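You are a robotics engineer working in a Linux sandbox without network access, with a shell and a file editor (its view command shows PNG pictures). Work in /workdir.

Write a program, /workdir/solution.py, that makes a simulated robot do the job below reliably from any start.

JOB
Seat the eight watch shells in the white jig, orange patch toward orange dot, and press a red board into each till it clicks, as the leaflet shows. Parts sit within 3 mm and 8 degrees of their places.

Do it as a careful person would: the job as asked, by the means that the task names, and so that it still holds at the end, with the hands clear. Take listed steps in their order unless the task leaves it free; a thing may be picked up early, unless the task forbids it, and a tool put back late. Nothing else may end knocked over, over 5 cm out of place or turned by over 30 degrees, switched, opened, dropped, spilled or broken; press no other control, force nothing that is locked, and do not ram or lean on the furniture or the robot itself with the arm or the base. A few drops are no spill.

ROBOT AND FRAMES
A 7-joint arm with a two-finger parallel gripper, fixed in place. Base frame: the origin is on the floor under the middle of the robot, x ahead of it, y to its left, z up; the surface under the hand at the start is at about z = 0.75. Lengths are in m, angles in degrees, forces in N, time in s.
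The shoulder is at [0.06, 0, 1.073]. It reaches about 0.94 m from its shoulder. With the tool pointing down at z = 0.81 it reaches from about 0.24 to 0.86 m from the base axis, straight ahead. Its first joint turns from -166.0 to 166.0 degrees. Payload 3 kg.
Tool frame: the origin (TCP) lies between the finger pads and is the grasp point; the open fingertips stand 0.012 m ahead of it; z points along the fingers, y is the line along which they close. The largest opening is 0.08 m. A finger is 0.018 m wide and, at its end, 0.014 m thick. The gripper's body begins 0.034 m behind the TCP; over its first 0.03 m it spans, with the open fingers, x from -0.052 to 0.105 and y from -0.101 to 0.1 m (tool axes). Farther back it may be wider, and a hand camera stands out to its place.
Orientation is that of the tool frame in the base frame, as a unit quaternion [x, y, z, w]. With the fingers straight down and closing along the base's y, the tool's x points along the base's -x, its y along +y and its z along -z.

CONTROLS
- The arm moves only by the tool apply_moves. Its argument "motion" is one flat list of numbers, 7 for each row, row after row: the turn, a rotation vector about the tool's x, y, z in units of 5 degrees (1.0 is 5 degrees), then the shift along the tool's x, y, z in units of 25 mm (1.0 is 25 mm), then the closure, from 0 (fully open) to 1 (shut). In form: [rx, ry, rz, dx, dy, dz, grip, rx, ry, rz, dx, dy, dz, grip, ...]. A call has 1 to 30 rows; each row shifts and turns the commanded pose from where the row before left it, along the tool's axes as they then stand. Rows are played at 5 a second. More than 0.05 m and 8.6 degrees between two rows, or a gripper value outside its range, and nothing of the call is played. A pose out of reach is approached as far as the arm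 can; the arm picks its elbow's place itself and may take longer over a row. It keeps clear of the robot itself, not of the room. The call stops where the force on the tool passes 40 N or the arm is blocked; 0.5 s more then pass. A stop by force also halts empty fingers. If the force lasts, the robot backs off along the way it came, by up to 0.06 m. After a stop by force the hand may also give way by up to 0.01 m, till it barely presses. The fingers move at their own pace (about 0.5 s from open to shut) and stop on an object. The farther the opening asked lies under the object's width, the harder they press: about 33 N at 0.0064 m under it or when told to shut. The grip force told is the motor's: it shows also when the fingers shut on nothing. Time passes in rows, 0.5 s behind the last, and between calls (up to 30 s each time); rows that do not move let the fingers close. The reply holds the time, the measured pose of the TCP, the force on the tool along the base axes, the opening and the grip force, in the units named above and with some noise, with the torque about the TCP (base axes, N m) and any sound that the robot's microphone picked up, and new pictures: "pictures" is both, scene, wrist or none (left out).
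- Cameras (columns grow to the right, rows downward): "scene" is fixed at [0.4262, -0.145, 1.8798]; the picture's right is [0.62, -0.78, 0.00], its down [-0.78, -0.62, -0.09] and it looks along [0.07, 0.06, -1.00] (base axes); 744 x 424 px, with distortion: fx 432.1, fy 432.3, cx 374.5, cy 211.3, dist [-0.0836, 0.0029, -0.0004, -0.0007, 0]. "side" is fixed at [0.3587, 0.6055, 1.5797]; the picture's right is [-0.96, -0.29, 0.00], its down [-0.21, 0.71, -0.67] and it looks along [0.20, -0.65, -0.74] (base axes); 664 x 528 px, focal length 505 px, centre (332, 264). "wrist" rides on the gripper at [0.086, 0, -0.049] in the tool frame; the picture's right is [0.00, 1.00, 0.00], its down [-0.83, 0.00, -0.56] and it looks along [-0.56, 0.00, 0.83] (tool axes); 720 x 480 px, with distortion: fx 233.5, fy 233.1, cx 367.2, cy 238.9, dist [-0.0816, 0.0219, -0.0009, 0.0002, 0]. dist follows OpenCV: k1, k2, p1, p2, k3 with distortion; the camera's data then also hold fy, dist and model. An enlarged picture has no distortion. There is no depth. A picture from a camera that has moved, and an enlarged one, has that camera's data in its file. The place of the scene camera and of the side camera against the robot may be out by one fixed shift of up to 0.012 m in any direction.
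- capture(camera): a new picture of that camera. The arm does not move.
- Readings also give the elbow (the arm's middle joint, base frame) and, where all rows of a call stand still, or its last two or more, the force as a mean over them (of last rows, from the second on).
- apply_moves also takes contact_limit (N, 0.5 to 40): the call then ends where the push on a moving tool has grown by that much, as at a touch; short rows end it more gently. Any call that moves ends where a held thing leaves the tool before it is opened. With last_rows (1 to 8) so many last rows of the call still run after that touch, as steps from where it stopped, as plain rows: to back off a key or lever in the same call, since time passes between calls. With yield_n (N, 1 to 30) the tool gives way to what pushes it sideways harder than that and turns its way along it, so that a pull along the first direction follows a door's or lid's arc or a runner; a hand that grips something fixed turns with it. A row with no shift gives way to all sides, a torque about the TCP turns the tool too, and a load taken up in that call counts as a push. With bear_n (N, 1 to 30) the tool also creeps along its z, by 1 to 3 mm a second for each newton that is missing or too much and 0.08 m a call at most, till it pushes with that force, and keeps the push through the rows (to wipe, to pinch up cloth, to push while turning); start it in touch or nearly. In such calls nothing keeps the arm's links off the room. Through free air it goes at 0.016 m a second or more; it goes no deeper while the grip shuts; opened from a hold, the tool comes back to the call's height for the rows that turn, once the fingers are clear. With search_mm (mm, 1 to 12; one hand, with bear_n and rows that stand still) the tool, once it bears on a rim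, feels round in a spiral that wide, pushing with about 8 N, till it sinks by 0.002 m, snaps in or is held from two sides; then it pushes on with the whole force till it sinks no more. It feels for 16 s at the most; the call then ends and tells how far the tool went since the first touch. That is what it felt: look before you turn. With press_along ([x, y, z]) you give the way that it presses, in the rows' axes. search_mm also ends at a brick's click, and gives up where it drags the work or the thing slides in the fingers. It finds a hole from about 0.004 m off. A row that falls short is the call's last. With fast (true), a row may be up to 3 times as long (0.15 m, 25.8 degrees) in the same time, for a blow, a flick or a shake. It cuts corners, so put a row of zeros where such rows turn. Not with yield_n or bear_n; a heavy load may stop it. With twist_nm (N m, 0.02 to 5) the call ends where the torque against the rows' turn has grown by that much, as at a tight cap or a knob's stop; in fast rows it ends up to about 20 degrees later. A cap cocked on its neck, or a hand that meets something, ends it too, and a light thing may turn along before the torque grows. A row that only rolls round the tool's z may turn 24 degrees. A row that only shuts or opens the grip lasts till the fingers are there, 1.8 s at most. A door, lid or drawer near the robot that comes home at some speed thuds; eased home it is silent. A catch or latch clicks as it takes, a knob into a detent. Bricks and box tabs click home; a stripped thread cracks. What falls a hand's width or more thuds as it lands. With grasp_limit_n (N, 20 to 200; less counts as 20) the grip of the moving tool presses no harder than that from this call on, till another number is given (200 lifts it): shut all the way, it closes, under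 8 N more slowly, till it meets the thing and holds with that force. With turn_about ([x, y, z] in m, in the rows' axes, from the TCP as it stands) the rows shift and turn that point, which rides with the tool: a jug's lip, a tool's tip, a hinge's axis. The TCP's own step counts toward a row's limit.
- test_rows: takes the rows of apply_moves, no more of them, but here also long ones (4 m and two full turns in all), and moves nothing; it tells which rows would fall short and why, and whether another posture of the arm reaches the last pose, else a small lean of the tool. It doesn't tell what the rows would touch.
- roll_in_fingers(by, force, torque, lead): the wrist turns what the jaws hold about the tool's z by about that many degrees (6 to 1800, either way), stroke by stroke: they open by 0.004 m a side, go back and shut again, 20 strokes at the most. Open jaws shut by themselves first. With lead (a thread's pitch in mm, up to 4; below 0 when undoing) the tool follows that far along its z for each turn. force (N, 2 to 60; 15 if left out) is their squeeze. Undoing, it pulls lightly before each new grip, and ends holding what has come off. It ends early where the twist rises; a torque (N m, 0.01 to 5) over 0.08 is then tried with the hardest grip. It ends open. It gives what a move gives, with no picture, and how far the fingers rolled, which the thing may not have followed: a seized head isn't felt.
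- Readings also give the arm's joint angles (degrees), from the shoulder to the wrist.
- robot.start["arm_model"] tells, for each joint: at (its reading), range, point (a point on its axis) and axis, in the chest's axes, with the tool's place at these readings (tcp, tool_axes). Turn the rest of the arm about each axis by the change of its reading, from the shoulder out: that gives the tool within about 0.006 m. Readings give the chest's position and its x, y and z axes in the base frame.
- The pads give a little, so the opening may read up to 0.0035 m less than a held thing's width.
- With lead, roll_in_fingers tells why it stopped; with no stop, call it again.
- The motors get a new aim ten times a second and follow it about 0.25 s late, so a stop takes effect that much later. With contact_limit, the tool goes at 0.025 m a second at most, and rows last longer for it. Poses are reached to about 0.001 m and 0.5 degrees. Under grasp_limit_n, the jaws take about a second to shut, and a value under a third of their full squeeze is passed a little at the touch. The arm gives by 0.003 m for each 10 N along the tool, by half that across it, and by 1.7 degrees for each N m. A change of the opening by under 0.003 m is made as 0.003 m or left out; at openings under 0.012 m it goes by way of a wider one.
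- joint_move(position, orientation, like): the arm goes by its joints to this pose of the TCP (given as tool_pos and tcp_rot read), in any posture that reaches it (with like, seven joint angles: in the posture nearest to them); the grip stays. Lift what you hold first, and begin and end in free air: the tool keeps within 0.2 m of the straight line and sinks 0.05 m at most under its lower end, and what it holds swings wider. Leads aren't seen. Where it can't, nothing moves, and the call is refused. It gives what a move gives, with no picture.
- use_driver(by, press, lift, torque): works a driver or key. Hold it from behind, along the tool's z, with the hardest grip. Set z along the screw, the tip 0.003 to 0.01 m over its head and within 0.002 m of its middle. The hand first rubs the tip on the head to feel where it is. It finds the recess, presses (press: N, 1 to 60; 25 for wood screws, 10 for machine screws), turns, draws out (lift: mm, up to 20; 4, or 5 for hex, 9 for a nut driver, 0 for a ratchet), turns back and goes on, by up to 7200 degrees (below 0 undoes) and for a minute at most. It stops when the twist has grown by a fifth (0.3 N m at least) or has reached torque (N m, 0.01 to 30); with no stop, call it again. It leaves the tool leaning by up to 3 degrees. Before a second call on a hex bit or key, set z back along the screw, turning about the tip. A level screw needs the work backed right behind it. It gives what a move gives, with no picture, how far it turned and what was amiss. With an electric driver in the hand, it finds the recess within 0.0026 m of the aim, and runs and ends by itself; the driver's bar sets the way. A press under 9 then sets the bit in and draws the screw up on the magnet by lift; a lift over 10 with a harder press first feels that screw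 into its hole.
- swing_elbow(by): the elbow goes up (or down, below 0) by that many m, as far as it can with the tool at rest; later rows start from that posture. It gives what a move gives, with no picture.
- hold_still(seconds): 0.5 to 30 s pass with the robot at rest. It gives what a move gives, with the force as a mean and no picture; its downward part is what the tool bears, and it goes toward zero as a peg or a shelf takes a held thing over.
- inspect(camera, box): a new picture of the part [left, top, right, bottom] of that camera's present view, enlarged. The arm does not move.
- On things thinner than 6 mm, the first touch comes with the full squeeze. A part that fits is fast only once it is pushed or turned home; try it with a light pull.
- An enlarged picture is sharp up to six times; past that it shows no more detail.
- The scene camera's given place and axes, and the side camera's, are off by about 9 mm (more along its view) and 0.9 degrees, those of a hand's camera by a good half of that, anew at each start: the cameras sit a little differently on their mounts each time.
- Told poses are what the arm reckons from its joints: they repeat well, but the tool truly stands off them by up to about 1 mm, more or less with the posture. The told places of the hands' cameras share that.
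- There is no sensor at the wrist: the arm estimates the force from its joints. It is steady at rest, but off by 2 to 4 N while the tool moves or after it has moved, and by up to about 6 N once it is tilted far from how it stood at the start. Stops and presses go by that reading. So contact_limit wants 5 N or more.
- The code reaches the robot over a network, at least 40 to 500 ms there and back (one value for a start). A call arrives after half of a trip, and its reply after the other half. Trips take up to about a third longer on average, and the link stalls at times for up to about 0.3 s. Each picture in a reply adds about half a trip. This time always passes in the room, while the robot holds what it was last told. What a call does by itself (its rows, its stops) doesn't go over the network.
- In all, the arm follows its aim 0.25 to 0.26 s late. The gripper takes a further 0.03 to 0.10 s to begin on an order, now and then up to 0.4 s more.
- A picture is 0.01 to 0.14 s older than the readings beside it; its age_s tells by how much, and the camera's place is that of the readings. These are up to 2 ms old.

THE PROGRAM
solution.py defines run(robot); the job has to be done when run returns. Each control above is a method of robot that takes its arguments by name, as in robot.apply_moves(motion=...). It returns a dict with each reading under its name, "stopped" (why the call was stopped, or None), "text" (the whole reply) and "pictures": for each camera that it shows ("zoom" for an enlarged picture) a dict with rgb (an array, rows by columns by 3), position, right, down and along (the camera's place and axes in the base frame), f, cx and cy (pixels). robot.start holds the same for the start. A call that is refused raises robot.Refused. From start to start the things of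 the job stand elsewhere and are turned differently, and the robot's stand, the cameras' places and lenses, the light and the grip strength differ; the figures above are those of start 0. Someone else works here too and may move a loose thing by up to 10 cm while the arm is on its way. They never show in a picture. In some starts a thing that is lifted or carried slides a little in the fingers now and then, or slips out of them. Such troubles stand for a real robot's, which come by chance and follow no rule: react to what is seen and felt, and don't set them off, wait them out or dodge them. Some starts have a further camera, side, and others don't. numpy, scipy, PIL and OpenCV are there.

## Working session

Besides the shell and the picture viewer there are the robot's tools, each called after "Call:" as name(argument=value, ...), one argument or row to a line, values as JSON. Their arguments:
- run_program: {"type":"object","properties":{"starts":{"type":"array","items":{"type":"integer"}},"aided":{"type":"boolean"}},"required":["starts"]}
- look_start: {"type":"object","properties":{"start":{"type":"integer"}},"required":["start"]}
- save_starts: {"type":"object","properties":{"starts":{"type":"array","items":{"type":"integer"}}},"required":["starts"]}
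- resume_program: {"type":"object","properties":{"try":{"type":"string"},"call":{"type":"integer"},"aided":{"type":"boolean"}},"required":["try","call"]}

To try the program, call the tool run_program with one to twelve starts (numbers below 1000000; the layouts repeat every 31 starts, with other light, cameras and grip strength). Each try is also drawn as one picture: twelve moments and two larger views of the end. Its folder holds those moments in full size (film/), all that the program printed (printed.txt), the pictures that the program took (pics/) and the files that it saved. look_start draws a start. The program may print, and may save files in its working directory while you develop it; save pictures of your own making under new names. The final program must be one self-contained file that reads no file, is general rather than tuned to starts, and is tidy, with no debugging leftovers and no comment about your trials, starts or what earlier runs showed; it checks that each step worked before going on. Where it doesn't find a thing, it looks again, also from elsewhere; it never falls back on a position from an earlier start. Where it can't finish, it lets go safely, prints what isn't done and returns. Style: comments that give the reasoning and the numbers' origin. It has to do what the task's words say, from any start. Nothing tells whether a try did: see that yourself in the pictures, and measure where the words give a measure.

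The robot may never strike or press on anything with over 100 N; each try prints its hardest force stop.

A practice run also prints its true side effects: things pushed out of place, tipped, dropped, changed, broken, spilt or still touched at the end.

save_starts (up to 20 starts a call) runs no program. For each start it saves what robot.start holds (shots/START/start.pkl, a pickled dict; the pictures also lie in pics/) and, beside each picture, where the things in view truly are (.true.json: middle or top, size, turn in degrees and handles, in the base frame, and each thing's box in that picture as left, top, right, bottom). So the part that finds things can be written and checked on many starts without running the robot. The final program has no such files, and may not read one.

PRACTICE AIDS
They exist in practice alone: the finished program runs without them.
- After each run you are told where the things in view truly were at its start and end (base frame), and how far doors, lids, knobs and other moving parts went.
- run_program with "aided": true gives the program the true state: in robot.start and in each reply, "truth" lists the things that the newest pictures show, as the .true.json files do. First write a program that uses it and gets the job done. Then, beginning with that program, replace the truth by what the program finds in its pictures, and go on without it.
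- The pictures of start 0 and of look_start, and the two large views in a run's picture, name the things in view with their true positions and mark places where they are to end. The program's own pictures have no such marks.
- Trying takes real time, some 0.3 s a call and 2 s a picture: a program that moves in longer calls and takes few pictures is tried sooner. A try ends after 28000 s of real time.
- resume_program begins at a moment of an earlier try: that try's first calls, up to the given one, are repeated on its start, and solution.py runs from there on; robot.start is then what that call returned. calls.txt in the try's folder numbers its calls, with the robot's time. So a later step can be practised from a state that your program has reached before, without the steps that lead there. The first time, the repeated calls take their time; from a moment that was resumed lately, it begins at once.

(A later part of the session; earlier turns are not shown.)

View /tmp/m.png

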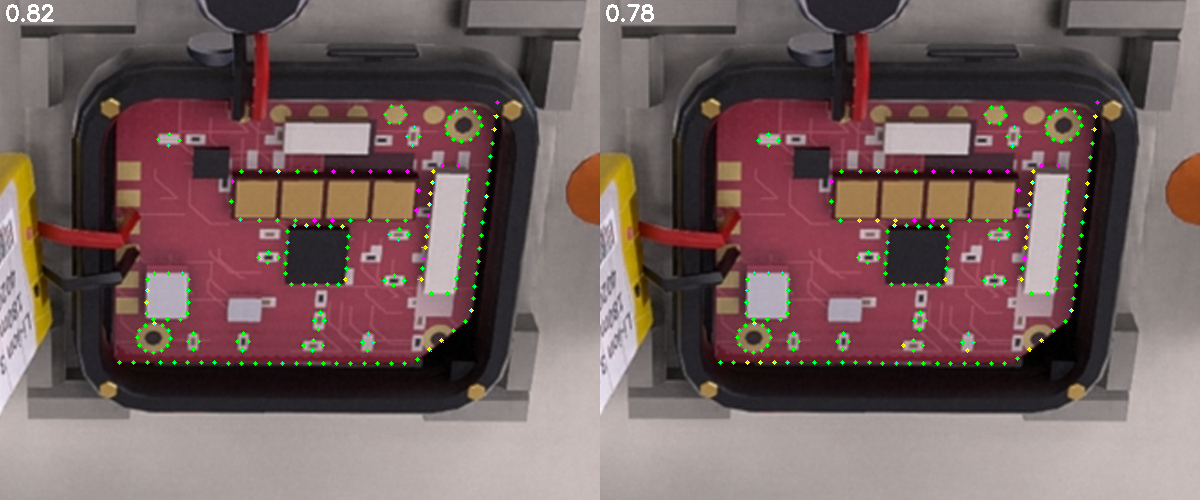

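```bash
cd /workdir && cat mk.sh && wc -l src/* && cat src/a_vision.py
```

```text
#!/bin/sh
# mk.sh [extra files]: builds solution.py
cd /workdir; cat src/a_vision.py src/b_arm.py src/c_place.py src/d_job.py > dev/sol.py; cat dev/sol.py "$@" > solution.py; python3 -m py_compile solution.py && wc -l dev/sol.py; rm -rf __pycache__
  393 src/a_vision.py
  191 src/b_arm.py
  294 src/c_place.py
  445 src/d_job.py
 1323 total
"""Seat eight watch shells in the jig and press a red board into each.

The order is the leaflet's: a shell into the far left nest, its board, seven
more shells, seven more boards. A board's battery ends on the side away from
the orange dot.

The wrist camera is first calibrated on the jig's dots. Parts are then found by
fitting their edges in enlarged pictures, again before each grip, and once more
in the fingers, so that a moved or slid part costs no accuracy. A board is only
1 mm thick and can't be pinched off the table; it is taken, with the lightest
grip, by its battery, which stands up on stiff leads. A part that can't be taken
the way it has to go in (too far, tilted, hemmed in) is put on a free spot first.

Poses are 4 x 4 matrices, lengths in m and angles in degrees. The sizes of the
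things were triangulated in calibrated close-ups.
"""
from collections import Counter
from dataclasses import dataclass
from itertools import permutations, product

import cv2
import numpy as np
from numpy.linalg import inv, norm
from scipy.optimize import least_squares
from scipy.spatial.transform import Rotation

MM = 0.001
UP = np.array([0.0, 0.0, 1.0])
TABLE_Z = 0.75  # As told; the calibration measures it.


class Trouble(Exception):
    """A step did not work; the job goes on from what is seen next."""


# ---------------------------------------------------------------- geometry

def pose(rotation=np.eye(3), place=(0, 0, 0)):
    rotation, place = np.asarray(rotation, float), np.asarray(place, float)
    out = np.zeros(np.broadcast_shapes(rotation.shape[:-2], place.shape[:-1]) + (4, 4))
    out[..., :3, :3], out[..., :3, 3], out[..., 3, 3] = rotation, place, 1
    return out


def shift(x=0.0, y=0.0, z=0.0):
    return pose(place=(x, y, z))


def spin(axis, degrees):
    vector = np.multiply.outer(np.radians(degrees), np.eye(3)["xyz".index(axis)])
    return pose(Rotation.from_rotvec(vector).as_matrix())


def nudge(six):
    """The pose of a rotation vector (radians) and a shift."""
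    return pose(Rotation.from_rotvec(six[:3]).as_matrix(), six[3:])


def carry(frames, points):
    """Points (n x 3) given in one or many frames, in the frames' parent."""
    return np.asarray(points) @ np.swapaxes(frames[..., :3, :3], -1, -2) + frames[..., None, :3, 3]


def unit(vectors):
    return vectors / np.maximum(norm(vectors, axis=-1, keepdims=True), 1e-12)


def dot(a, b):
    return np.sum(a * b, axis=-1)


def angle(a, b):
    return np.degrees(np.arccos(np.clip(dot(unit(a), unit(b)), -1, 1)))


def heading(vectors):
    return np.degrees(np.arctan2(vectors[..., 1], vectors[..., 0]))


def tilt(frames):
    return angle(frames[..., :3, 2], UP)


def levelled(frame):
    return shift(*frame[:3, 3]) @ spin("z", heading(frame[:3, 0]))


def apart(a, b):
    """The distance and the angle between two poses."""
    turn = Rotation.from_matrix(a[:3, :3].T @ b[:3, :3])
    return norm(a[:3, 3] - b[:3, 3]), np.degrees(turn.magnitude())


def lattice(xs, ys, zs):
    """All points with these coordinates, which are in mm."""
    return np.array(list(product(xs, ys, zs)), float) * MM


# ---------------------------------------------------------------- pictures

class View:
    """A picture with its camera; `correction` leads from its told pose to its true one."""

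    def __init__(self, picture, correction=np.eye(4)):
        self.rgb = np.asarray(picture["rgb"], np.float32)
        axes = np.column_stack([picture[key] for key in ("right", "down", "along")])
        self.told = pose(Rotation.from_matrix(axes).as_matrix(), picture["position"])
        self.pose = self.told @ correction
        self.focal = np.array([picture["f"], picture.get("fy", picture["f"])])
        self.centre = np.array([picture["cx"], picture["cy"]])
        self.dist = np.array(picture.get("dist", np.zeros(5)), float)
        self.size = np.array(self.rgb.shape[1::-1])

    def project(self, points):
        local = (points - self.pose[:3, 3]) @ self.pose[:3, :3]
        # Clipping sends what is beside or behind the camera far out of the picture.
        x, y = (np.clip(local[..., i] / np.maximum(local[..., 2], 1e-6), -3, 3) for i in (0, 1))
        k1, k2, p1, p2, k3 = self.dist
        r2 = x * x + y * y
        gain = 1 + r2 * (k1 + r2 * (k2 + r2 * k3))
        bent = [x * gain + 2 * p1 * x * y + p2 * (r2 + 2 * x * x),
                y * gain + 2 * p2 * x * y + p1 * (r2 + 2 * y * y)]
        return np.stack(bent, -1) * self.focal + self.centre

    def on_plane(self, pixels, z):
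        """Where the rays of these pixels meet the level plane at z."""
        bent = ((np.asarray(pixels, float) - self.centre) / self.focal).reshape(-1, 1, 2)
        flat = cv2.undistortPointsIter(bent, np.eye(3), self.dist, None, None,
                                       (cv2.TERM_CRITERIA_COUNT, 20, 0)).reshape(-1, 2)
        rays = np.column_stack([flat, np.ones(len(flat))]) @ self.pose[:3, :3].T
        return self.pose[:3, 3] + rays * (z - self.pose[2, 3]) / np.minimum(rays[:, 2:], -1e-3)

    def shows(self, points, border=2):
        pixels = self.project(points)
        return np.all((pixels >= border) & (pixels < self.size - border), axis=-1)

    def scale(self, point):
        """Pixels for each metre at this point."""
        return self.focal[0] / max((point - self.pose[:3, 3]) @ self.pose[:3, 2], 0.03)


def sample(image, pixels):
    return cv2.remap(image, pixels.astype(np.float32), None, cv2.INTER_LINEAR,
                     borderMode=cv2.BORDER_REPLICATE)


def colours(rgb):
    """Masks of the colours at the work place, as ratios so that shade doesn't matter."""
    r, g, b = np.moveaxis(rgb + 4.0, -1, 0)
    pale = np.maximum(g, b) < 1.25 * r  # White under any cast; the table has 1.4 even in glare.
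    blue = ~pale & (b > 1.45 * g)       # The table has about 1.1, tray and mat 1.7 or more.
    return {"pale": pale, "blue": blue, "table": ~pale & ~blue & (g > 1.25 * r),
            "red": (r > 1.35 * g) & (r > g + 14) & (b > 0.85 * g),
            "orange": (r > 1.6 * b) & (r > 1.2 * g) & (g > 1.05 * b) & (r > 50)}


def blobs(mask, least):
    """The pixels (column, row) of each patch of at least so many, the largest first."""
    _, labels, stats, _ = cv2.connectedComponentsWithStats(mask.astype(np.uint8))
    order = 1 + np.argsort(-stats[1:, cv2.CC_STAT_AREA])
    return [np.argwhere(labels == i)[:, ::-1] for i in order if stats[i, cv2.CC_STAT_AREA] >= least]


def peaks(score, spacing, least, most):
    """The highest points (column, row) of an image, at least `spacing` pixels apart."""
    score, found = score.astype(np.float32), []
    while len(found) < most:
        _, value, _, where = cv2.minMaxLoc(score)
        if value <= least:
            break
        found.append(np.array(where))
        cv2.circle(score, where, int(spacing), float(least) - 1, -1)
    return found


# ---------------------------------------------------------------- the parts

# Weights on red, green and blue that are higher inside an edge than outside it.
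RED, NOT_RED, ORANGE, BRIGHT = (1, -1, 0), (-1, 1, 0), (1, 0, -1), (0.6, 0.4, 0)
OUTLINE, BOLD, FINE = range(3)


def polygon_edges(corners, top, foot, tint, role, spacing=1.0):
    """Samples along an anticlockwise polygon (mm): x, y, top, foot, normal, tint, role."""
    corners, rows = np.array(corners, float), []
    for a, b in zip(corners, np.roll(corners, -1, axis=0)):
        count = max(1, int(norm(b - a) / spacing))
        along = unit(b - a)
        rows += [[*(a + (b - a) * (i + 0.5) / count), top, foot, along[1], -along[0], *tint, role]
                 for i in range(count)]
    return rows


def box_edges(x, y, length, width, *rest):
    corners = np.array([(-1, -1), (1, -1), (1, 1), (-1, 1)]) * (length / 2, width / 2)
    return polygon_edges(corners + (x, y), *rest)


def disc_edges(x, y, radius, z, tint, count):
    turns = np.arange(count) * 2 * np.pi / count
    return [[x + radius * c, y + radius * s, z, z, c, s, *tint, FINE]
            for c, s in zip(np.cos(turns), np.sin(turns))]


class Kind:
    """A sort of part. Its frame lies in the middle of its underside, with the jig's axes
    when it is seated.

    edges: what is fitted in pictures. mark: a patch of colour (place, tint, radius) that
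    leads the search. handle: points of what the pads take; grip_at: its middle, which is to
    lie grip_depth ahead of the TCP. grips: closing axis, width and cost, the one that it is
    put in with first. play: the gap at each open finger. body: points on its hull.
    seat_z: its height over the nest's floor.
    """

    def seen_edges(self, eye, rough):
        """Points, normals and tints of the edges to fit from `eye` (in the part's frame)."""
        points, role = self.edges[:, :3] * MM, self.edges[:, 9]
        normals = np.column_stack([self.edges[:, 4:6], np.zeros(len(points))])
        facing = dot(eye - points, normals) > 0
        # A raised block meets its ground at its foot on the near side, at its top on the far one.
        points[facing, 2] = self.edges[facing, 3] * MM
        # Fine marks would be mixed up from afar; the near outline is blurred by the side face.
        use = role != FINE if rough else ~(facing & (role == OUTLINE))
        use &= ~self.hidden(points, eye)
        return points[use], normals[use], self.edges[use, 6:9]


class Shell(Kind):
    """38 x 32 x 9.2 mm with an opening of 33.6 x 27.6; the patch lies toward -x."""
    name = "shell"
    edges = np.array(
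        box_edges(0, 0, 26.75, 20.75, 3.2, 3.2, BRIGHT, BOLD, 1.2)      # Grey floor.
        + box_edges(-8.58, 0, 7.8, 12.05, 3.43, 3.43, ORANGE, BOLD)     # Patch.
        + [row for x, y in product((-16.23, 16.23), (-13.23, 13.23))    # Brass screws.
           for row in disc_edges(x, y, 0.74, 9.15, BRIGHT, 10)])
    mark = np.array([-8.0, 0, 3.5]) * MM, ORANGE, 3 * MM
    handle = np.vstack([lattice(range(-15, 16, 2), (-16, 16), range(2, 10)),
                        lattice((-19, 19), range(-11, 12, 2), range(2, 10))])
    grip_at, grip_depth = np.array([0, 0, 6.3]) * MM, 7 * MM  # The tips stay 1.3 mm up.
    grips = ((0, 1, 0), 32 * MM, 0), ((1, 0, 0), 38 * MM, 30)
    body = lattice(np.linspace(-18, 18, 13), np.linspace(-15, 15, 11), (0, 9.3))
    play, seat_z = 3 * MM, 0.0

    def hidden(self, points, eye):
        """What lies behind the near wall."""
        at_rim = points + (eye - points) * (9.2 * MM - points[:, 2:]) / (eye[2] - points[:, 2:])
        return (points[:, 2] < 9 * MM) & np.any(abs(at_rim[:, :2]) > (16.2 * MM, 13.2 * MM), axis=1)


class Board(Kind):
    """31.5 x 25.5 x 1 mm; the battery stands beyond +x and leans out, the motor lies beyond -y."""
    name = "board"
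    edges = np.array(
        polygon_edges([(-15.83, -12.83), (15.83, -12.83), (15.83, 12.83), (-11.0, 12.83),
                       (-15.83, 8.0)], 0.95, 0.5, RED, OUTLINE, 1.2)
        + box_edges(-1.7, 1.73, 5.15, 5.15, 1.97, 1, NOT_RED, BOLD)     # Black chip.
        + box_edges(-12.46, -0.87, 2.73, 11.35, 2.67, 1, NOT_RED, BOLD)  # White socket.
        + box_edges(-1.91, -4.05, 15.6, 3.8, 2.55, 1, NOT_RED, BOLD, 1.5)  # Gold row.
        + box_edges(11.16, 5.16, 3.6, 4.5, 2.68, 2.68, NOT_RED, FINE)   # Silver can.
        + disc_edges(-13.2, -10.23, 1.46, 1.1, NOT_RED, 12)             # Gold rings and a pad.
        + disc_edges(12.23, 10.2, 1.46, 1.1, NOT_RED, 12)
        + disc_edges(-7.44, -11.13, 0.82, 1.1, NOT_RED, 6)
        + [row for x, y in ((-6.87, 10.55), (4.24, 10.55), (8.68, 10.55), (-2.42, 8.38), (-9.1, -9.2))
           for row in box_edges(x, y, 0.96, 1.7, 1.1, 1.1, NOT_RED, FINE)]  # Small white marks.
        + [row for x, y in ((-2.03, 10.9), (-8.7, 4.33), (-8.7, -0.1), (2.45, 2.12), (11.33, -8.8))
           for row in box_edges(x, y, 1.7, 0.96, 1.1, 1.1, NOT_RED, FINE)])
    mark = np.array([1.0, 1.5, 1.0]) * MM, RED, 9 * MM
    battery = shift(26.0 * MM, 0, 11.5 * MM) @ spin("y", 12)  # 3.6 x 16 x 19 mm.
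    handle = carry(battery, lattice((-1.8, 1.8), range(-8, 9, 2), np.arange(-9, 9.5, 1.0)))
    grip_at, grip_depth = np.array([27.2, 0, 17.0]) * MM, 3 * MM  # The tips clear a shell's rim.
    grips = ((0, 1, 0), 16 * MM, 0), (battery[:3, 0], 3.6 * MM, 40)
    body = np.vstack([lattice(np.linspace(-15, 15, 11), np.linspace(-12, 12, 9), (0, 2.8)),
                      lattice((2, 5, 8), range(-27, -11, 3), (5.5,)),   # Motor and its leads.
                      lattice((15, 18, 21), (-2, 2), (7,)),             # Battery leads.
                      carry(battery, lattice((-1.8, 1.8), np.linspace(-8, 8, 6), (-9, -3, 3, 9.5)))])
    play, seat_z = 4.5 * MM, 4.7 * MM  # It lies at 5.1 mm and clicks down to 4.3.

    def hidden(self, points, eye):
        """What lies behind the battery."""
        points, eye = carry(inv(self.battery), points), carry(inv(self.battery), [eye])[0]
        crossing = points + (eye - points) * points[:, :1] / (points[:, :1] - max(eye[0], 1e-6))
        return (eye[0] > 0) & (abs(crossing[:, 1]) < 9.5 * MM) & (crossing[:, 2] < 13 * MM)


SHELL, BOARD = Shell(), Board()
BOARD_TOP = 2.8 * MM  # Its highest pieces, which take the press.
# Where a board is let go in its shell: on the catches, a little away from the key post.
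BOARD_AIM = np.array([0.15, -0.1, 5.1]) * MM
GOOD_FIT = 0.55  # Share of edges met: a right pose has about 0.8, a wrong one under 0.4.


def refine(view, kind, frame, reaches=(2.5, 1.5, 1.1, 0.6, 0.45, 0.45)):
    """Draw a pose onto the edges in an enlarged picture, seeking them within ever smaller
    reaches (mm). Gives the share of edges that were met, and the pose."""
    share = 0.0
    for reach in reaches:
        eye = (inv(frame) @ view.pose)[:3, 3]
        points, normals, tints = kind.seen_edges(eye, rough=reach > 1)
        inside = view.shows(carry(frame, points))
        if eye[2] < 0.2 * norm(eye) or inside.sum() < 30:
            return 0.0, frame
        pixels = view.project(carry(frame, points))
        along = unit(view.project(carry(frame, points + 1e-4 * np.cross(UP, normals))) - pixels)
        across = np.column_stack([-along[:, 1], along[:, 0]])
        per_mm = view.scale(frame[:3, 3]) * MM
        step = max(reach * per_mm, 3.0) / 12
        soft = cv2.GaussianBlur(view.rgb, (0, 0), max(0.8, step))
        lines = pixels[:, None] + across[:, None] * step * np.arange(-14, 15)[:, None]
        profile = dot(sample(soft, lines), tints[:, None])
        fall = profile[:, :-2] - profile[:, 2:]
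        crests = fall[:, 1:-1] * (fall[:, 1:-1] >= np.maximum(fall[:, :-2], fall[:, 2:]))
        best = 1 + np.argmax(crests * np.exp(-(np.arange(-12, 13) / 16) ** 2), axis=1)
        before, top, after = (fall[np.arange(len(best)), best + i] for i in (-1, 0, 1))
        vertex = np.clip((after - before) / np.maximum(2 * (2 * top - before - after), 1e-6), -1, 1)
        found = pixels + across * ((best - 13 + vertex) * step)[:, None]
        clear = inside & (top >= np.maximum(before, after))
        clear &= top > max(0.2 * np.percentile(top, 75), 0.8)
        # Gauss-Newton with Cauchy weights; the damping (mm, and 20 mm for a radian) holds
        # what a picture barely tells.
        for _ in range(4):
            to_camera = inv(view.pose) @ frame
            local = carry(to_camera, points)
            flat = local[:, :2] / local[:, 2:]
            miss = dot(found - flat * view.focal - view.centre, across)
            slope = np.column_stack([across, -dot(across, flat)]) * view.focal[0] / local[:, 2:]
            slope = slope @ to_camera[:3, :3]
            jacobian = np.hstack([np.cross(points, slope), slope])
            weighted = jacobian.T * clear / (1 + (miss / (2.5 * step)) ** 2) ** 2
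            damping = np.diag(np.repeat([20.0, 1 / MM], 3) * per_mm) ** 2 * 0.02 * reach ** 2
            frame = frame @ nudge(np.linalg.solve(weighted @ jacobian + damping, weighted @ miss))
        share = np.mean(clear & (abs(miss) < max(0.12 * per_mm, 0.8)))
    return share, frame


# Turns to try in a search: every 12 degrees about the vertical, level and tilted all round.
SEARCH_TURNS = np.concatenate(
    [spin("z", way) @ spin("y", lean) @ spin("z", np.arange(0, 360, 12) - way)
     for lean, ways in ((0, 1), (16, 6), (32, 10)) for way in np.arange(ways) * 360 / ways])


def search(view, kind, near, within):
    """The best fit (share, pose) of a part in any turn, up to `within` from a point."""
    place, tint, radius = kind.mark
    shrink = min(1.0, 1 / (view.scale(near) * 0.6 * MM))  # Down to 0.6 mm a pixel.
    per_metre = view.scale(near) * shrink
    small = cv2.resize(view.rgb, None, fx=shrink, fy=shrink, interpolation=cv2.INTER_AREA)
    glow = np.clip(small @ np.float32(tint) / (small.mean(axis=2) + 20) - 0.12, 0, 0.25)
    glow = cv2.GaussianBlur(glow, (0, 0), radius * per_metre, borderType=cv2.BORDER_CONSTANT)
    rows, columns = np.indices(glow.shape)
    middle = view.project(near) * shrink
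    glow[np.hypot(columns - middle[0], rows - middle[1]) > (within + 0.01) * per_metre] = 0
    small = cv2.GaussianBlur(small, (0, 0), 0.7 * MM * per_metre)
    points, normals, tints = (a[::2] for a in kind.seen_edges(UP, rough=True))
    offsets = lattice(np.arange(-6, 6.1, 1.5), np.arange(-6, 6.1, 1.5), [0])[:, :2] * per_metre
    fits = [(0.0, None)]
    for peak in peaks(glow, 0.025 * per_metre, max(0.01, 0.4 * glow.max()), 3):
        anchor = view.on_plane([(peak + 0.5) / shrink], near[2] + place[2])[0]
        frames = shift(*anchor) @ SEARCH_TURNS @ shift(*-place)
        inner, outer = (view.project(carry(frames, points + side * MM * normals)) * shrink - 0.5
                        for side in (-1, 1))
        scores = np.array([
            np.tanh(np.einsum("fpc,pc->fp", sample(small, inner + offset)
                              - sample(small, outer + offset), tints) / 30).mean(axis=1)
            for offset in offsets])
        tried = []
        for index in np.argsort(-scores.max(axis=0)):
            if any(apart(frames[index], other)[1] < 25 for other in tried):
                continue
            tried.append(frames[index])
            move = view.pose[:3, :2] @ offsets[np.argmax(scores[:, index])] / per_metre
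            fits.append(refine(view, kind, shift(*move) @ frames[index]))
            if len(tried) == 10 or fits[-1][0] > 0.75:
                break
        if max(share for share, _ in fits) > GOOD_FIT:
            break
    share, frame = max(fits, key=lambda fit: fit[0])
    if frame is not None:
        # A flat thing looks nearly the same with its normal mirrored in the line of sight.
        sight = unit(view.pose[:3, 3] - frame[:3, 3]) @ frame[:3, :3]
        mirror = unit(np.cross(UP, sight)) * 2 * np.radians(angle(UP, sight))
        fits += [refine(view, kind, frame @ nudge([*turn, 0, 0, 0])) for turn in (0 * UP, mirror)]
    return max(fits, key=lambda fit: fit[0])


def locate(view, kind, guess, within):
    """The pose of a part that should be about at `guess`, or None."""
    fits = [refine(view, kind, guess), refine(view, kind, guess, (0.9, 0.7, 0.6, 0.45, 0.45))]
    if max(share for share, _ in fits) < 0.7:
        fits.append(search(view, kind, guess[:3, 3], within))
    share, frame = max(fits, key=lambda fit: fit[0])
    return frame if share > GOOD_FIT and apart(frame, guess)[0] < within else None
```

```bash
cd /workdir && cat src/b_arm.py src/c_place.py
```

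```text
# ---------------------------------------------------------------- the arm

SHOULDER = np.array([0.06, 0.0, 1.073])
DOWN = spin("y", 180)  # The fingers point down and the camera is on the side of -x.
FULL_OPENING = 0.08
TIP = 0.012            # From the TCP to the fingertips.
GRIP_FORCE = 20        # The least there is.
TOUCH_FORCE = 9        # Well over the force reading's error of 4 N.


def ramp(values):
    return np.maximum(values, 0)


def posture(tools):
    """With the elbow up: the reach to spare and the wrist's three joint angles.
    The lengths are those of robot.start["arm_model"]."""
    upper_arm, forearm_length, kink, offset, hand = 0.3266, 0.3928, np.radians(12.1), 0.088, 0.207
    x, y, z = (tools[..., :3, i] for i in range(3))
    knuckle = tools[..., :3, 3] - hand * z - SHOULDER
    forearm = unit(knuckle)
    for _ in range(6):  # The forearm's line and the wrist's place depend on each other.
        aside = unit(forearm - dot(forearm, z)[..., None] * z)
        wrist = knuckle - offset * aside
        span, out = norm(wrist, axis=-1), unit(wrist * (1, 1, 0))
        cosine = (span ** 2 + forearm_length ** 2 - upper_arm ** 2) / (2 * span * forearm_length)
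        slope = (np.arcsin(wrist[..., 2] / span) - np.arccos(np.clip(cosine, -1, 1)) - kink)[..., None]
        forearm = out * np.cos(slope) + UP * np.sin(slope)
    return (upper_arm + forearm_length - span, angle(np.cross(forearm, z), np.cross(UP, out)),
            angle(forearm, z), np.degrees(np.arctan2(dot(aside, y), -dot(aside, x))))


def overtwist(twist):
    """How far the last joint would pass its range, -209 to 119; the elbow then has to help."""
    return ramp(abs(twist + 45) - 164)


def strain(tools):
    """How awkward these poses are for the arm; infinite out of reach, and where the wrist
    is so nearly straight that it might flip over."""
    spare, roll, bend, twist = posture(tools)
    cost = (1500 * ramp(0.025 - spare) + 1.5 * ramp(22 - bend) + 0.3 * ramp(roll - 45)
            + 1.5 * overtwist(twist))
    return np.where((spare > 0.002) & (bend > 11) & (roll < 100), cost, np.inf)


def lean_and_yaw(tool):
    """A tool's turn as a lean (rotation vector) that follows a turn about the vertical."""
    lean = unit(np.cross(-UP, tool[:3, 2])) * np.radians(angle(-UP, tool[:3, 2]))
    return lean, heading(-Rotation.from_rotvec(-lean).apply(tool[:3, 0]))


def wrapped(degrees):
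    return (degrees + 180) % 360 - 180


def line(a, b, step, whole_turns=0):
    """Poses on the straight way from a to b, each within a row's limits of the one before."""
    (lean_a, yaw_a), (lean_b, yaw_b) = lean_and_yaw(a), lean_and_yaw(b)
    turn = wrapped(yaw_b - yaw_a) + 360 * whole_turns
    count = 1 + int(max(apart(a, b)[0] / step, (abs(turn) + np.degrees(norm(lean_b - lean_a))) / 8))
    parts = np.arange(1, count + 1) / count
    leans = Rotation.from_rotvec(lean_a + np.outer(parts, lean_b - lean_a)).as_matrix()
    places = a[:3, 3] + np.outer(parts, b[:3, 3] - a[:3, 3])
    return list(pose(leans, places) @ spin("z", yaw_a + parts * turn) @ DOWN)


def finger_points(opening):
    """The fingers are 18 mm wide and 13.5 thick at the tips; behind the TCP they slant outward."""
    one = np.vstack([lattice(np.linspace(-9, 9, 7), np.linspace(0, 13.5 + 0.45 * ramp(-z), 6), [z])
                     for z in (12, 8, 4, 0, -6, -12, -20, -28)]) + (0, opening / 2, 0)
    return np.vstack([one, one * (1, -1, 1)])


HAND_POINTS = np.vstack([
    lattice(np.linspace(-21, 21, 8), np.linspace(-102, 102, 35), [-32]),    # Underside, 2 mm spare.
    lattice((-27, 27), np.linspace(-104, 104, 27), [-44]),
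    lattice((-34, 0, 34), np.linspace(-104, 104, 15), (-60, -100)),
    lattice([-54], np.linspace(-104, 104, 15), (-60, -100)),                # Cable.
    lattice(np.linspace(68, 107, 7), np.linspace(-17, 17, 6), (-34, -66)),  # Camera.
    lattice((-65, 0, 65), (-65, 0, 65), (-120, -200, -290))])               # Wrist.


class Arm:
    """Moves, grip and wrist camera, in poses of the base frame."""

    def __init__(self, robot):
        self.robot, self.reading = robot, robot.start
        self.aim = self.tool  # Rows go on from the commanded pose, so it is kept track of.
        self.closure = 1 - self.opening / FULL_OPENING
        self.heard = ""
        self.first_picture = robot.start["pictures"]["wrist"]
        self.mount = inv(self.tool) @ View(self.first_picture).told
        self.correction = np.eye(4)

    @property
    def tool(self):
        return pose(Rotation.from_quat(self.reading["tcp_rot"]).as_matrix(), self.reading["tool_pos"])

    @property
    def opening(self):
        return self.reading["gripper_width"]

    @property
    def holding(self):
        return self.closure == 1 and self.opening > 1.5 * MM

    def follow(self, poses, pressing=False, **options):
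        """Play rows through these poses; tells whether they ran to their end."""
        for first in range(0, len(poses), 30):
            batch, motion = poses[first:first + 30], []
            for a, b in zip([self.aim] + batch, batch):
                step = inv(a) @ b
                motion += [*Rotation.from_matrix(step[:3, :3]).as_rotvec(degrees=True) / 5,
                           *step[:3, 3] / 0.025, np.clip(self.closure, 0, 1)]
            self.reading = self.robot.apply_moves(motion=[float(v) for v in motion], **options)
            self.heard += str(self.reading.get("heard") or "")
            self.aim = batch[-1]
            if self.reading["stopped"]:
                self.aim = self.tool
                return False
            if not pressing:
                # The tool scatters by 0.3 mm round its aim, so one reading only counts for a
                # third; a larger gap is no scatter.
                gap = inv(self.aim) @ self.tool
                weight = 1 if norm(gap[:3, 3]) > 1.5 * MM else 1 / 3
                self.aim = self.aim @ nudge(
                    weight * np.r_[Rotation.from_matrix(gap[:3, :3]).as_rotvec(), gap[:3, 3]])
        return True

    def move(self, goal, step=0.012):
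        """A short, straight way through free air. The still row at its end steadies pictures."""
        self.run_through(line(self.aim, goal, step) + [goal])

    def run_through(self, poses):
        goal = poses[-1]
        for _ in range(3):
            if not self.follow(poses):
                raise Trouble(self.reading["stopped"])
            distance, turn = apart(self.tool, goal)
            if distance < 1.5 * MM and turn < 1.5:
                return
            poses = line(self.aim, goal, 0.012) + [goal]
        raise Trouble("the arm doesn't get to its place")

    def feel(self, goal, step=2 * MM, force=TOUCH_FORCE):
        """Go slowly until a touch; gives the way that was left."""
        self.follow(line(self.aim, goal, step), pressing=True, contact_limit=force)
        return apart(self.tool, goal)[0]

    def open(self, opening):
        self.closure = 1 - opening / FULL_OPENING
        self.follow([self.aim] * 3, pressing=True, grasp_limit_n=GRIP_FORCE)

    def whole_turns(self, goal):
        """The turn to add to the shortest one so that the last joint stays in its range."""
        swing = wrapped(heading(goal[:3, 3] - SHOULDER) - heading(self.aim[:3, 3] - SHOULDER))
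        turn = wrapped(lean_and_yaw(goal)[1] - lean_and_yaw(self.aim)[1])
        twist = self.reading["joint angles"][6]
        twist += wrapped(posture(self.aim)[3] - twist)
        twist += swing - turn + wrapped(posture(goal)[3] - (twist + swing - turn))
        return min((-1, 0, 1), key=lambda k: overtwist(twist - 360 * k) + 0.05 * abs(turn + 360 * k))

    def raise_elbow(self):
        """The arm leaves its elbow wherever a turn has put it, but `posture` counts on it up."""
        if abs(self.reading["joint angles"][2]) > 20:
            self.reading = self.robot.swing_elbow(by=0.3)
            self.aim = self.tool

    def unwind(self, goal):
        """Go by the joints to a pose near the start's height, in the usual posture."""
        like = [float(heading(goal[:3, 3] - SHOULDER)), -10, 0, 130, 0, 60, 0]
        self.reading = self.robot.joint_move(
            position=goal[:3, 3].tolist(), like=like,
            orientation=Rotation.from_matrix(goal[:3, :3]).as_quat().tolist())
        self.aim = self.tool

    def picture(self):
        return View(self.robot.capture(camera="wrist")["pictures"]["wrist"], self.correction)

    def close_up(self, point, radius):
        """An enlarged picture of what lies within `radius` of a point."""
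        view = View(self.first_picture)
        view.pose = self.tool @ self.mount @ self.correction
        # Pictures are 3 by 2, and a box under 120 x 80 pixels gains no detail.
        half = np.clip(radius * view.scale(point), 40, view.size[1] / 2) * np.array([1.5, 1])
        middle = np.clip(view.project(point), half, view.size - half)
        box = [int(v) for v in (*(middle - half), *(middle + half))]
        return View(self.robot.inspect(camera="wrist", box=box)["pictures"]["zoom"], self.correction)


# ---------------------------------------------------------------- the jig

# The jig's frame lies on its plate amid the nests; x points away from the dots, and y away
# from the robot. The nests are listed as they are filled: the far row first.
PLATE, NEST_FLOOR = 12 * MM, 4 * MM  # Heights over the table and over the plate.
NESTS = [shift(x * MM, y * MM, NEST_FLOOR) for y in (35, -35) for x in (-105, -35, 35, 105)]
DOTS = np.array([nest[:3, 3] - (29 * MM, 0, NEST_FLOOR) for nest in NESTS])
DOT_SIZE = 7 * MM


def spot_jig(view):
    """The rough pose of the jig in a picture, or None. Any two orange spots 70 mm apart are
    tried as neighbours in a row; the white plate and the dark round it settle which they are."""
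    masks = colours(view.rgb)
    spots = [view.on_plane([blob.mean(axis=0)], TABLE_Z + PLATE)[0]
             for blob in blobs(masks["orange"], 3)[:60]]
    plate = lattice(np.linspace(-142, 142, 20), (-75, -64, 0, 64), [0])
    beyond = lattice((-172, -160, 160, 172), (-70, -50, -30, 30, 50, 70), [0])
    best, least = None, 14  # Out of 18: eight dots, and ten for the plate.
    for a, b in permutations(spots, 2):
        if abs(norm(b - a) - 0.07) > 0.005:
            continue
        for first in DOTS:
            frame = shift(*a) @ spin("z", heading(b - a)) @ shift(*-first)
            gaps = norm(carry(frame, DOTS)[:, None] - spots, axis=2).min(axis=1)
            inner, outer = (sample(np.float32(masks["pale"]), view.project(carry(frame, points))[None])
                            for points in (plate, beyond))
            score = np.sum(ramp(1 - (gaps / 0.015) ** 2)) + 10 * (inner.mean() - outer.mean())
            if score > least:
                best, least = frame, score
    return best


def measure_dots(view, jig):
    """Each dot that is seen whole, as its number and the pixel of its middle."""
    grid = np.dstack(np.meshgrid(*[np.arange(-16, 16, 0.25) * MM] * 2, [0.0]))
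    eye, found = (inv(jig) @ view.pose)[:3, 3], []
    for number, place in enumerate(DOTS):
        points = carry(jig, place + grid)
        # Seen flatly from +x, a dot lies partly behind its nest.
        if eye[0] - place[0] > 0.6 * eye[2] or not view.shows(points).all():
            continue
        r, g, b = np.moveaxis(sample(view.rgb, view.project(points)), -1, 0)
        glow = np.where(g > b, r - b, 0)
        glow -= np.median(glow)
        for blob in blobs(glow > max(0.5 * glow.max(), 20), 200):
            patch = points[blob[:, 1], blob[:, 0]]
            short, long = 4 * np.sqrt(np.linalg.eigvalsh(np.cov(patch[:, :2].T)))
            if short > 0.9 * long and abs(long / DOT_SIZE - 1) < 0.15:
                found.append((number, view.project(patch.mean(axis=0))))
    return found


def dot_misses(view, jig, dots):
    """How far (mm, across the line of sight) measured dots lie from where they should."""
    places = carry(jig, DOTS)
    return np.ravel([(view.project(places[number]) - pixel) / view.scale(places[number]) / MM
                     for number, pixel in dots])


def calibrate(views, jig):
    """The camera's correction and the jig's pose that agree best with the dots in all views."""
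    sights = [(view, measure_dots(view, jig)) for view in views]

    def unpack(x):
        return (nudge(np.r_[np.radians(x[:3]), x[3:6] * MM]),
                jig @ shift(*x[6:9] * MM) @ spin("z", x[9]))

    def misses(x):
        correction, frame = unpack(x)
        for view in views:
            view.pose = view.told @ correction
        # The last term leans on the table's told height, which the views fix least well.
        return np.concatenate([dot_misses(view, frame, dots) for view, dots in sights]
                              + [x * 0.01, [(frame[2, 3] - PLATE - TABLE_Z) / MM]])

    fit = least_squares(misses, np.zeros(10), loss="soft_l1", f_scale=0.3)
    if sum(len(dots) >= 2 for _, dots in sights) < 4 or np.median(abs(fit.fun)) > 0.4:
        raise Trouble("the camera can't be calibrated on the dots")
    return unpack(fit.x)


# ---------------------------------------------------------------- the table

FINGER_ROW = 300  # The open fingers fill the wrist picture from here down.


@dataclass(eq=False)
class Part:
    kind: Kind
    pose: np.ndarray
    nest: int = None  # Where it sits; None while it is loose.
    clicked: bool = False

    @property
    def place(self):
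        return self.pose[:3, 3]

    @property
    def body(self):
        return carry(self.pose, self.kind.body)


class Terrain:
    """The heights of jig, tray, mat and leaflet, on a 1 mm grid in the jig's frame."""
    MIDDLE = np.array([800, 600])
    RESTS = lattice((-102, -34, 34, 102), (-47, 47), [12])  # The white blocks on the mat.

    def __init__(self, jig, views=()):
        self.jig, self.table = jig, jig[2, 3] - PLATE
        self.heights = np.full(2 * self.MIDDLE[::-1], self.table, np.float32)
        self.block(jig, 0, -4, 300, 160, 0)
        self.block(jig, 0, -4, 344, 26, -2)  # Tabs and bolts.
        for nest in NESTS:
            self.block(jig @ nest, 0, 0, 45, 39, 0)
            for x, y in product((-1, 1), repeat=2):  # Corner guides.
                self.block(jig @ nest, 18.2 * x, 18.2 * y, 8.5, 2.5, 3.5)
                self.block(jig @ nest, 21.2 * x, 15 * y, 2.5, 9, 3.5)
        self.blue, self.leaflet = [], None
        for view in views:
            masks = colours(cv2.GaussianBlur(view.rgb, (0, 0), 0.7))
            self.add_blue_things(view, masks)
            if self.leaflet is None:
                self.add_leaflet(view, masks)

    def cells(self, points):
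        cells = np.round(carry(inv(self.jig), points)[..., :2] / MM).astype(np.int32) + self.MIDDLE
        return np.clip(cells, 0, 2 * self.MIDDLE - 1).astype(np.int32)

    def under(self, points, heights=None):
        cells = self.cells(points)
        return (self.heights if heights is None else heights)[cells[..., 1], cells[..., 0]]

    def block(self, frame, x, y, length, width, top):
        """Add a box, given in mm in a level frame."""
        corners = carry(frame, lattice((x - length / 2, x + length / 2),
                                       (y - width / 2, y + width / 2), [top]))[[0, 1, 3, 2]]
        layer = cv2.fillConvexPoly(np.zeros_like(self.heights), self.cells(corners), corners[0, 2])
        np.maximum(self.heights, layer, out=self.heights)

    def add_blue_things(self, view, masks):
        """Tray and mat are both 280 x 200 mm; the mat is told by its rests."""
        for blob in blobs(masks["blue"][:FINGER_ROW + 20], 3000):
            outline = cv2.convexHull(blob.astype(np.int32))[:, 0]
            for top in (4, 25):  # The outline is the mat's top or the tray's rim.
                flat = view.on_plane(outline, self.table + top * MM)[:, :2]
                middle, sides, turn = cv2.minAreaRect(np.float32(flat))
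                frame = shift(*middle, self.table) @ spin("z", turn + 90 * (sides[1] > sides[0]))
                rests = carry(frame, np.vstack([self.RESTS + (0, y * MM, 0) for y in (-16, 0, 16)]))
                is_mat = sample(np.float32(masks["pale"]), view.project(rests)[None]).mean() > 0.6
                if (is_mat != (top == 4) or np.any(abs(np.sort(sides) - (0.2, 0.28)) > 0.015)
                        or any(apart(frame, other)[0] < 0.15 for other in self.blue)):
                    continue
                self.blue.append(frame)
                self.block(frame, 0, 0, 280, 200, 4)
                if is_mat:
                    for x, y, z in self.RESTS / MM:
                        self.block(frame, x, y, 14, 44, z)
                else:
                    for side in (-1, 1):
                        self.block(frame, 133 * side, 0, 16, 202, 25)
                        self.block(frame, 0, 93 * side, 282, 16, 25)

    def add_leaflet(self, view, masks):
        """The leaflet is the wide, pale thing behind the jig. Its foot is 420 mm long, and it
        rises by 265 mm over 146."""
        pixels = np.argwhere(masks["pale"][:FINGER_ROW])[:, ::-1]
        local = carry(inv(self.jig), view.on_plane(pixels, self.table))
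        behind = np.zeros(masks["pale"].shape, bool)
        # The jig ends 76 mm behind its middle, the table 400 behind and 600 beside it.
        behind[pixels[:, 1], pixels[:, 0]] = (abs(local[:, 1] - 0.22) < 0.125) & (abs(local[:, 0]) < 0.5)
        for blob in blobs(behind, 1000):
            points = view.on_plane(blob, self.table)
            left, right = (points[np.argmax(points @ self.jig[:3, :3] @ (side, -2, 0))] for side in (-1, 1))
            if abs(norm(right - left) - 0.42) < 0.06:
                frame = shift(*(left + right) / 2) @ spin("z", heading(right - left))
                width = 430 + abs(norm(right - left) / MM - 420)
                for y in range(0, 160, 4):
                    self.block(frame, 0, y, width, 4, min(8 + y * 265 / 146, 270))
                self.leaflet = carry(frame, np.vstack([lattice((-215, 215), [0], [0]),
                                                       lattice((215, -215), [146], [265])]))
                return

    def with_parts(self, parts):
        heights = self.heights.copy()
        brush = lattice((-1, 0, 1), (-1, 0, 1), [0])
        for part in parts:
            points = (part.body[:, None] + brush).reshape(-1, 3)
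            cells = self.cells(points)
            np.maximum.at(heights, (cells[:, 1], cells[:, 0]), points[:, 2])
        return heights

    def sightings(self, view):
        """What might be parts on the table, as kind and place: red patches and black ones."""
        soft = cv2.GaussianBlur(view.rgb, (0, 0), 0.7)[:FINGER_ROW]
        masks, brightness = colours(soft), soft.max(axis=2)
        table = blobs(masks["table"], 3000)
        if not table:
            return []
        allowed = cv2.fillConvexPoly(np.zeros(brightness.shape, np.uint8),
                                     cv2.convexHull(np.vstack(table).astype(np.int32)), 1)
        if self.leaflet is not None:  # It has parts printed on it.
            rim = np.linspace(self.leaflet, np.roll(self.leaflet, -1, axis=0), 12, axis=1)
            cv2.fillPoly(allowed, [view.project(rim.reshape(-1, 3)).astype(np.int32)], 0)
        dark = brightness < 0.55 * np.median(brightness[masks["table"]])
        found = []
        # The least areas (mm2) are a quarter of what such a part shows.
        for kind, mask, area in ((BOARD, masks["red"], 100), (SHELL, dark, 130)):
            joined = cv2.morphologyEx(mask * allowed, cv2.MORPH_CLOSE, np.ones((4, 4), np.uint8))
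            for blob in blobs(joined, 12):
                points = view.on_plane(blob, self.table + 8 * MM)
                if len(blob) < area * (view.scale(points[0]) * MM) ** 2:
                    continue
                # A long patch may be several parts that touch.
                way = np.linalg.eigh(np.cov(points.T))[1][:, -1]
                count = 1 + int(np.ptp(points @ way) / 0.06)
                if count <= 3:
                    found += [(kind, piece.mean(axis=0))
                              for piece in np.array_split(points[np.argsort(points @ way)], count)]
        return found

    def crowding(self, points, heights):
        """A cost for how little room these points have sideways; infinite where they touch.
        Heights are known to about 1.5 mm, so that much is let pass."""
        near = points[points[:, 2] < self.table + 0.28]
        ring = carry(spin("z", np.arange(0, 360, 45)), [(MM, 0, 0)])
        for room, cost in ((0, np.inf), (1, 110), (2, 45), (3, 15), (4.5, 5), (7, 2)):
            if np.any(self.under(near + room * ring, heights) > near[:, 2] + 1.5 * MM):
                return cost
        return 0


# ---------------------------------------------------------------- grips

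@dataclass(eq=False)
class Grip:
    tool: np.ndarray  # In the part's frame.
    held: np.ndarray  # The part in the tool's frame, once the jaws have squared it up.
    opening: float
    width: float
    cost: float


def make_grip(kind, square, width, pitch, roll, twist):
    """The grip that is turned so from the square one, or None if the fingers can't take it.
    A pitch (above 0 it lifts the camera) keeps the pads flat on the part; a roll or twist is
    for parts that can't be taken otherwise, and turns them as the jaws shut."""
    back = spin("y", pitch) @ shift(z=-kind.grip_depth)
    tool, squared = square @ spin("z", twist) @ spin("x", roll) @ back, square @ back
    lowest = kind.grip_at[2] + kind.grip_depth - TIP
    rise = shift(z=ramp(lowest - carry(squared, finger_points(width))[:, 2].min()))
    tool, squared = rise @ tool, rise @ squared
    x, y, z = carry(inv(tool), kind.handle).T
    between = (abs(x) < 9 * MM) & (z < TIP - MM)
    if not between.any():
        return None
    bite = TIP - z[between].min()
    opening = 2 * (abs(y[(abs(x) < 10 * MM) & (z < TIP + MM)]).max() + kind.play)
    x, y, z = carry(inv(tool), kind.body).T
    struck = (abs(x) < 10 * MM) & (abs(abs(y) - opening / 2 - 7 * MM) < 8 * MM) & (z < TIP)
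    if bite < 4.5 * MM or struck.any() or carry(squared, HAND_POINTS)[:, 2].min() < 3 * MM:
        return None
    cost = (0.4 * abs(pitch) + 1.2 * ramp(abs(pitch - 8) - 18) + 2.5 * abs(roll) + 1.5 * abs(twist)
            + 20 * (roll != 0 or twist != 0))
    return Grip(tool, inv(squared), opening, width, cost)


def all_grips(kind):
    grips = []
    for (axis, width, cost), side in product(kind.grips, (1, -1)):
        y = side * np.array(axis, float)
        z = unit(y[2] * y - UP)
        square = pose(np.column_stack([np.cross(y, z), y, z]), kind.grip_at)
        for turns in product(range(-18, 52, 6), (-16, -8, 0, 8, 16), (-24, -12, 0, 12, 24)):
            grip = make_grip(kind, square, width, *turns)
            if grip:
                grip.cost += cost if side == 1 else max(cost, 30)  # It will have to be taken anew.
                grips.append(grip)
    return grips


def cheapest(costs, further_cost):
    """The index with the least sum of both costs, and that sum. The further cost is slow to
    reckon, so it is asked for only while it can matter."""
    best, least = None, np.inf
    for index in np.argsort(costs):
        if costs[index] >= least:
            break
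        total = costs[index] + further_cost(index)
        if total < least:
            best, least = index, total
    return best, least
```

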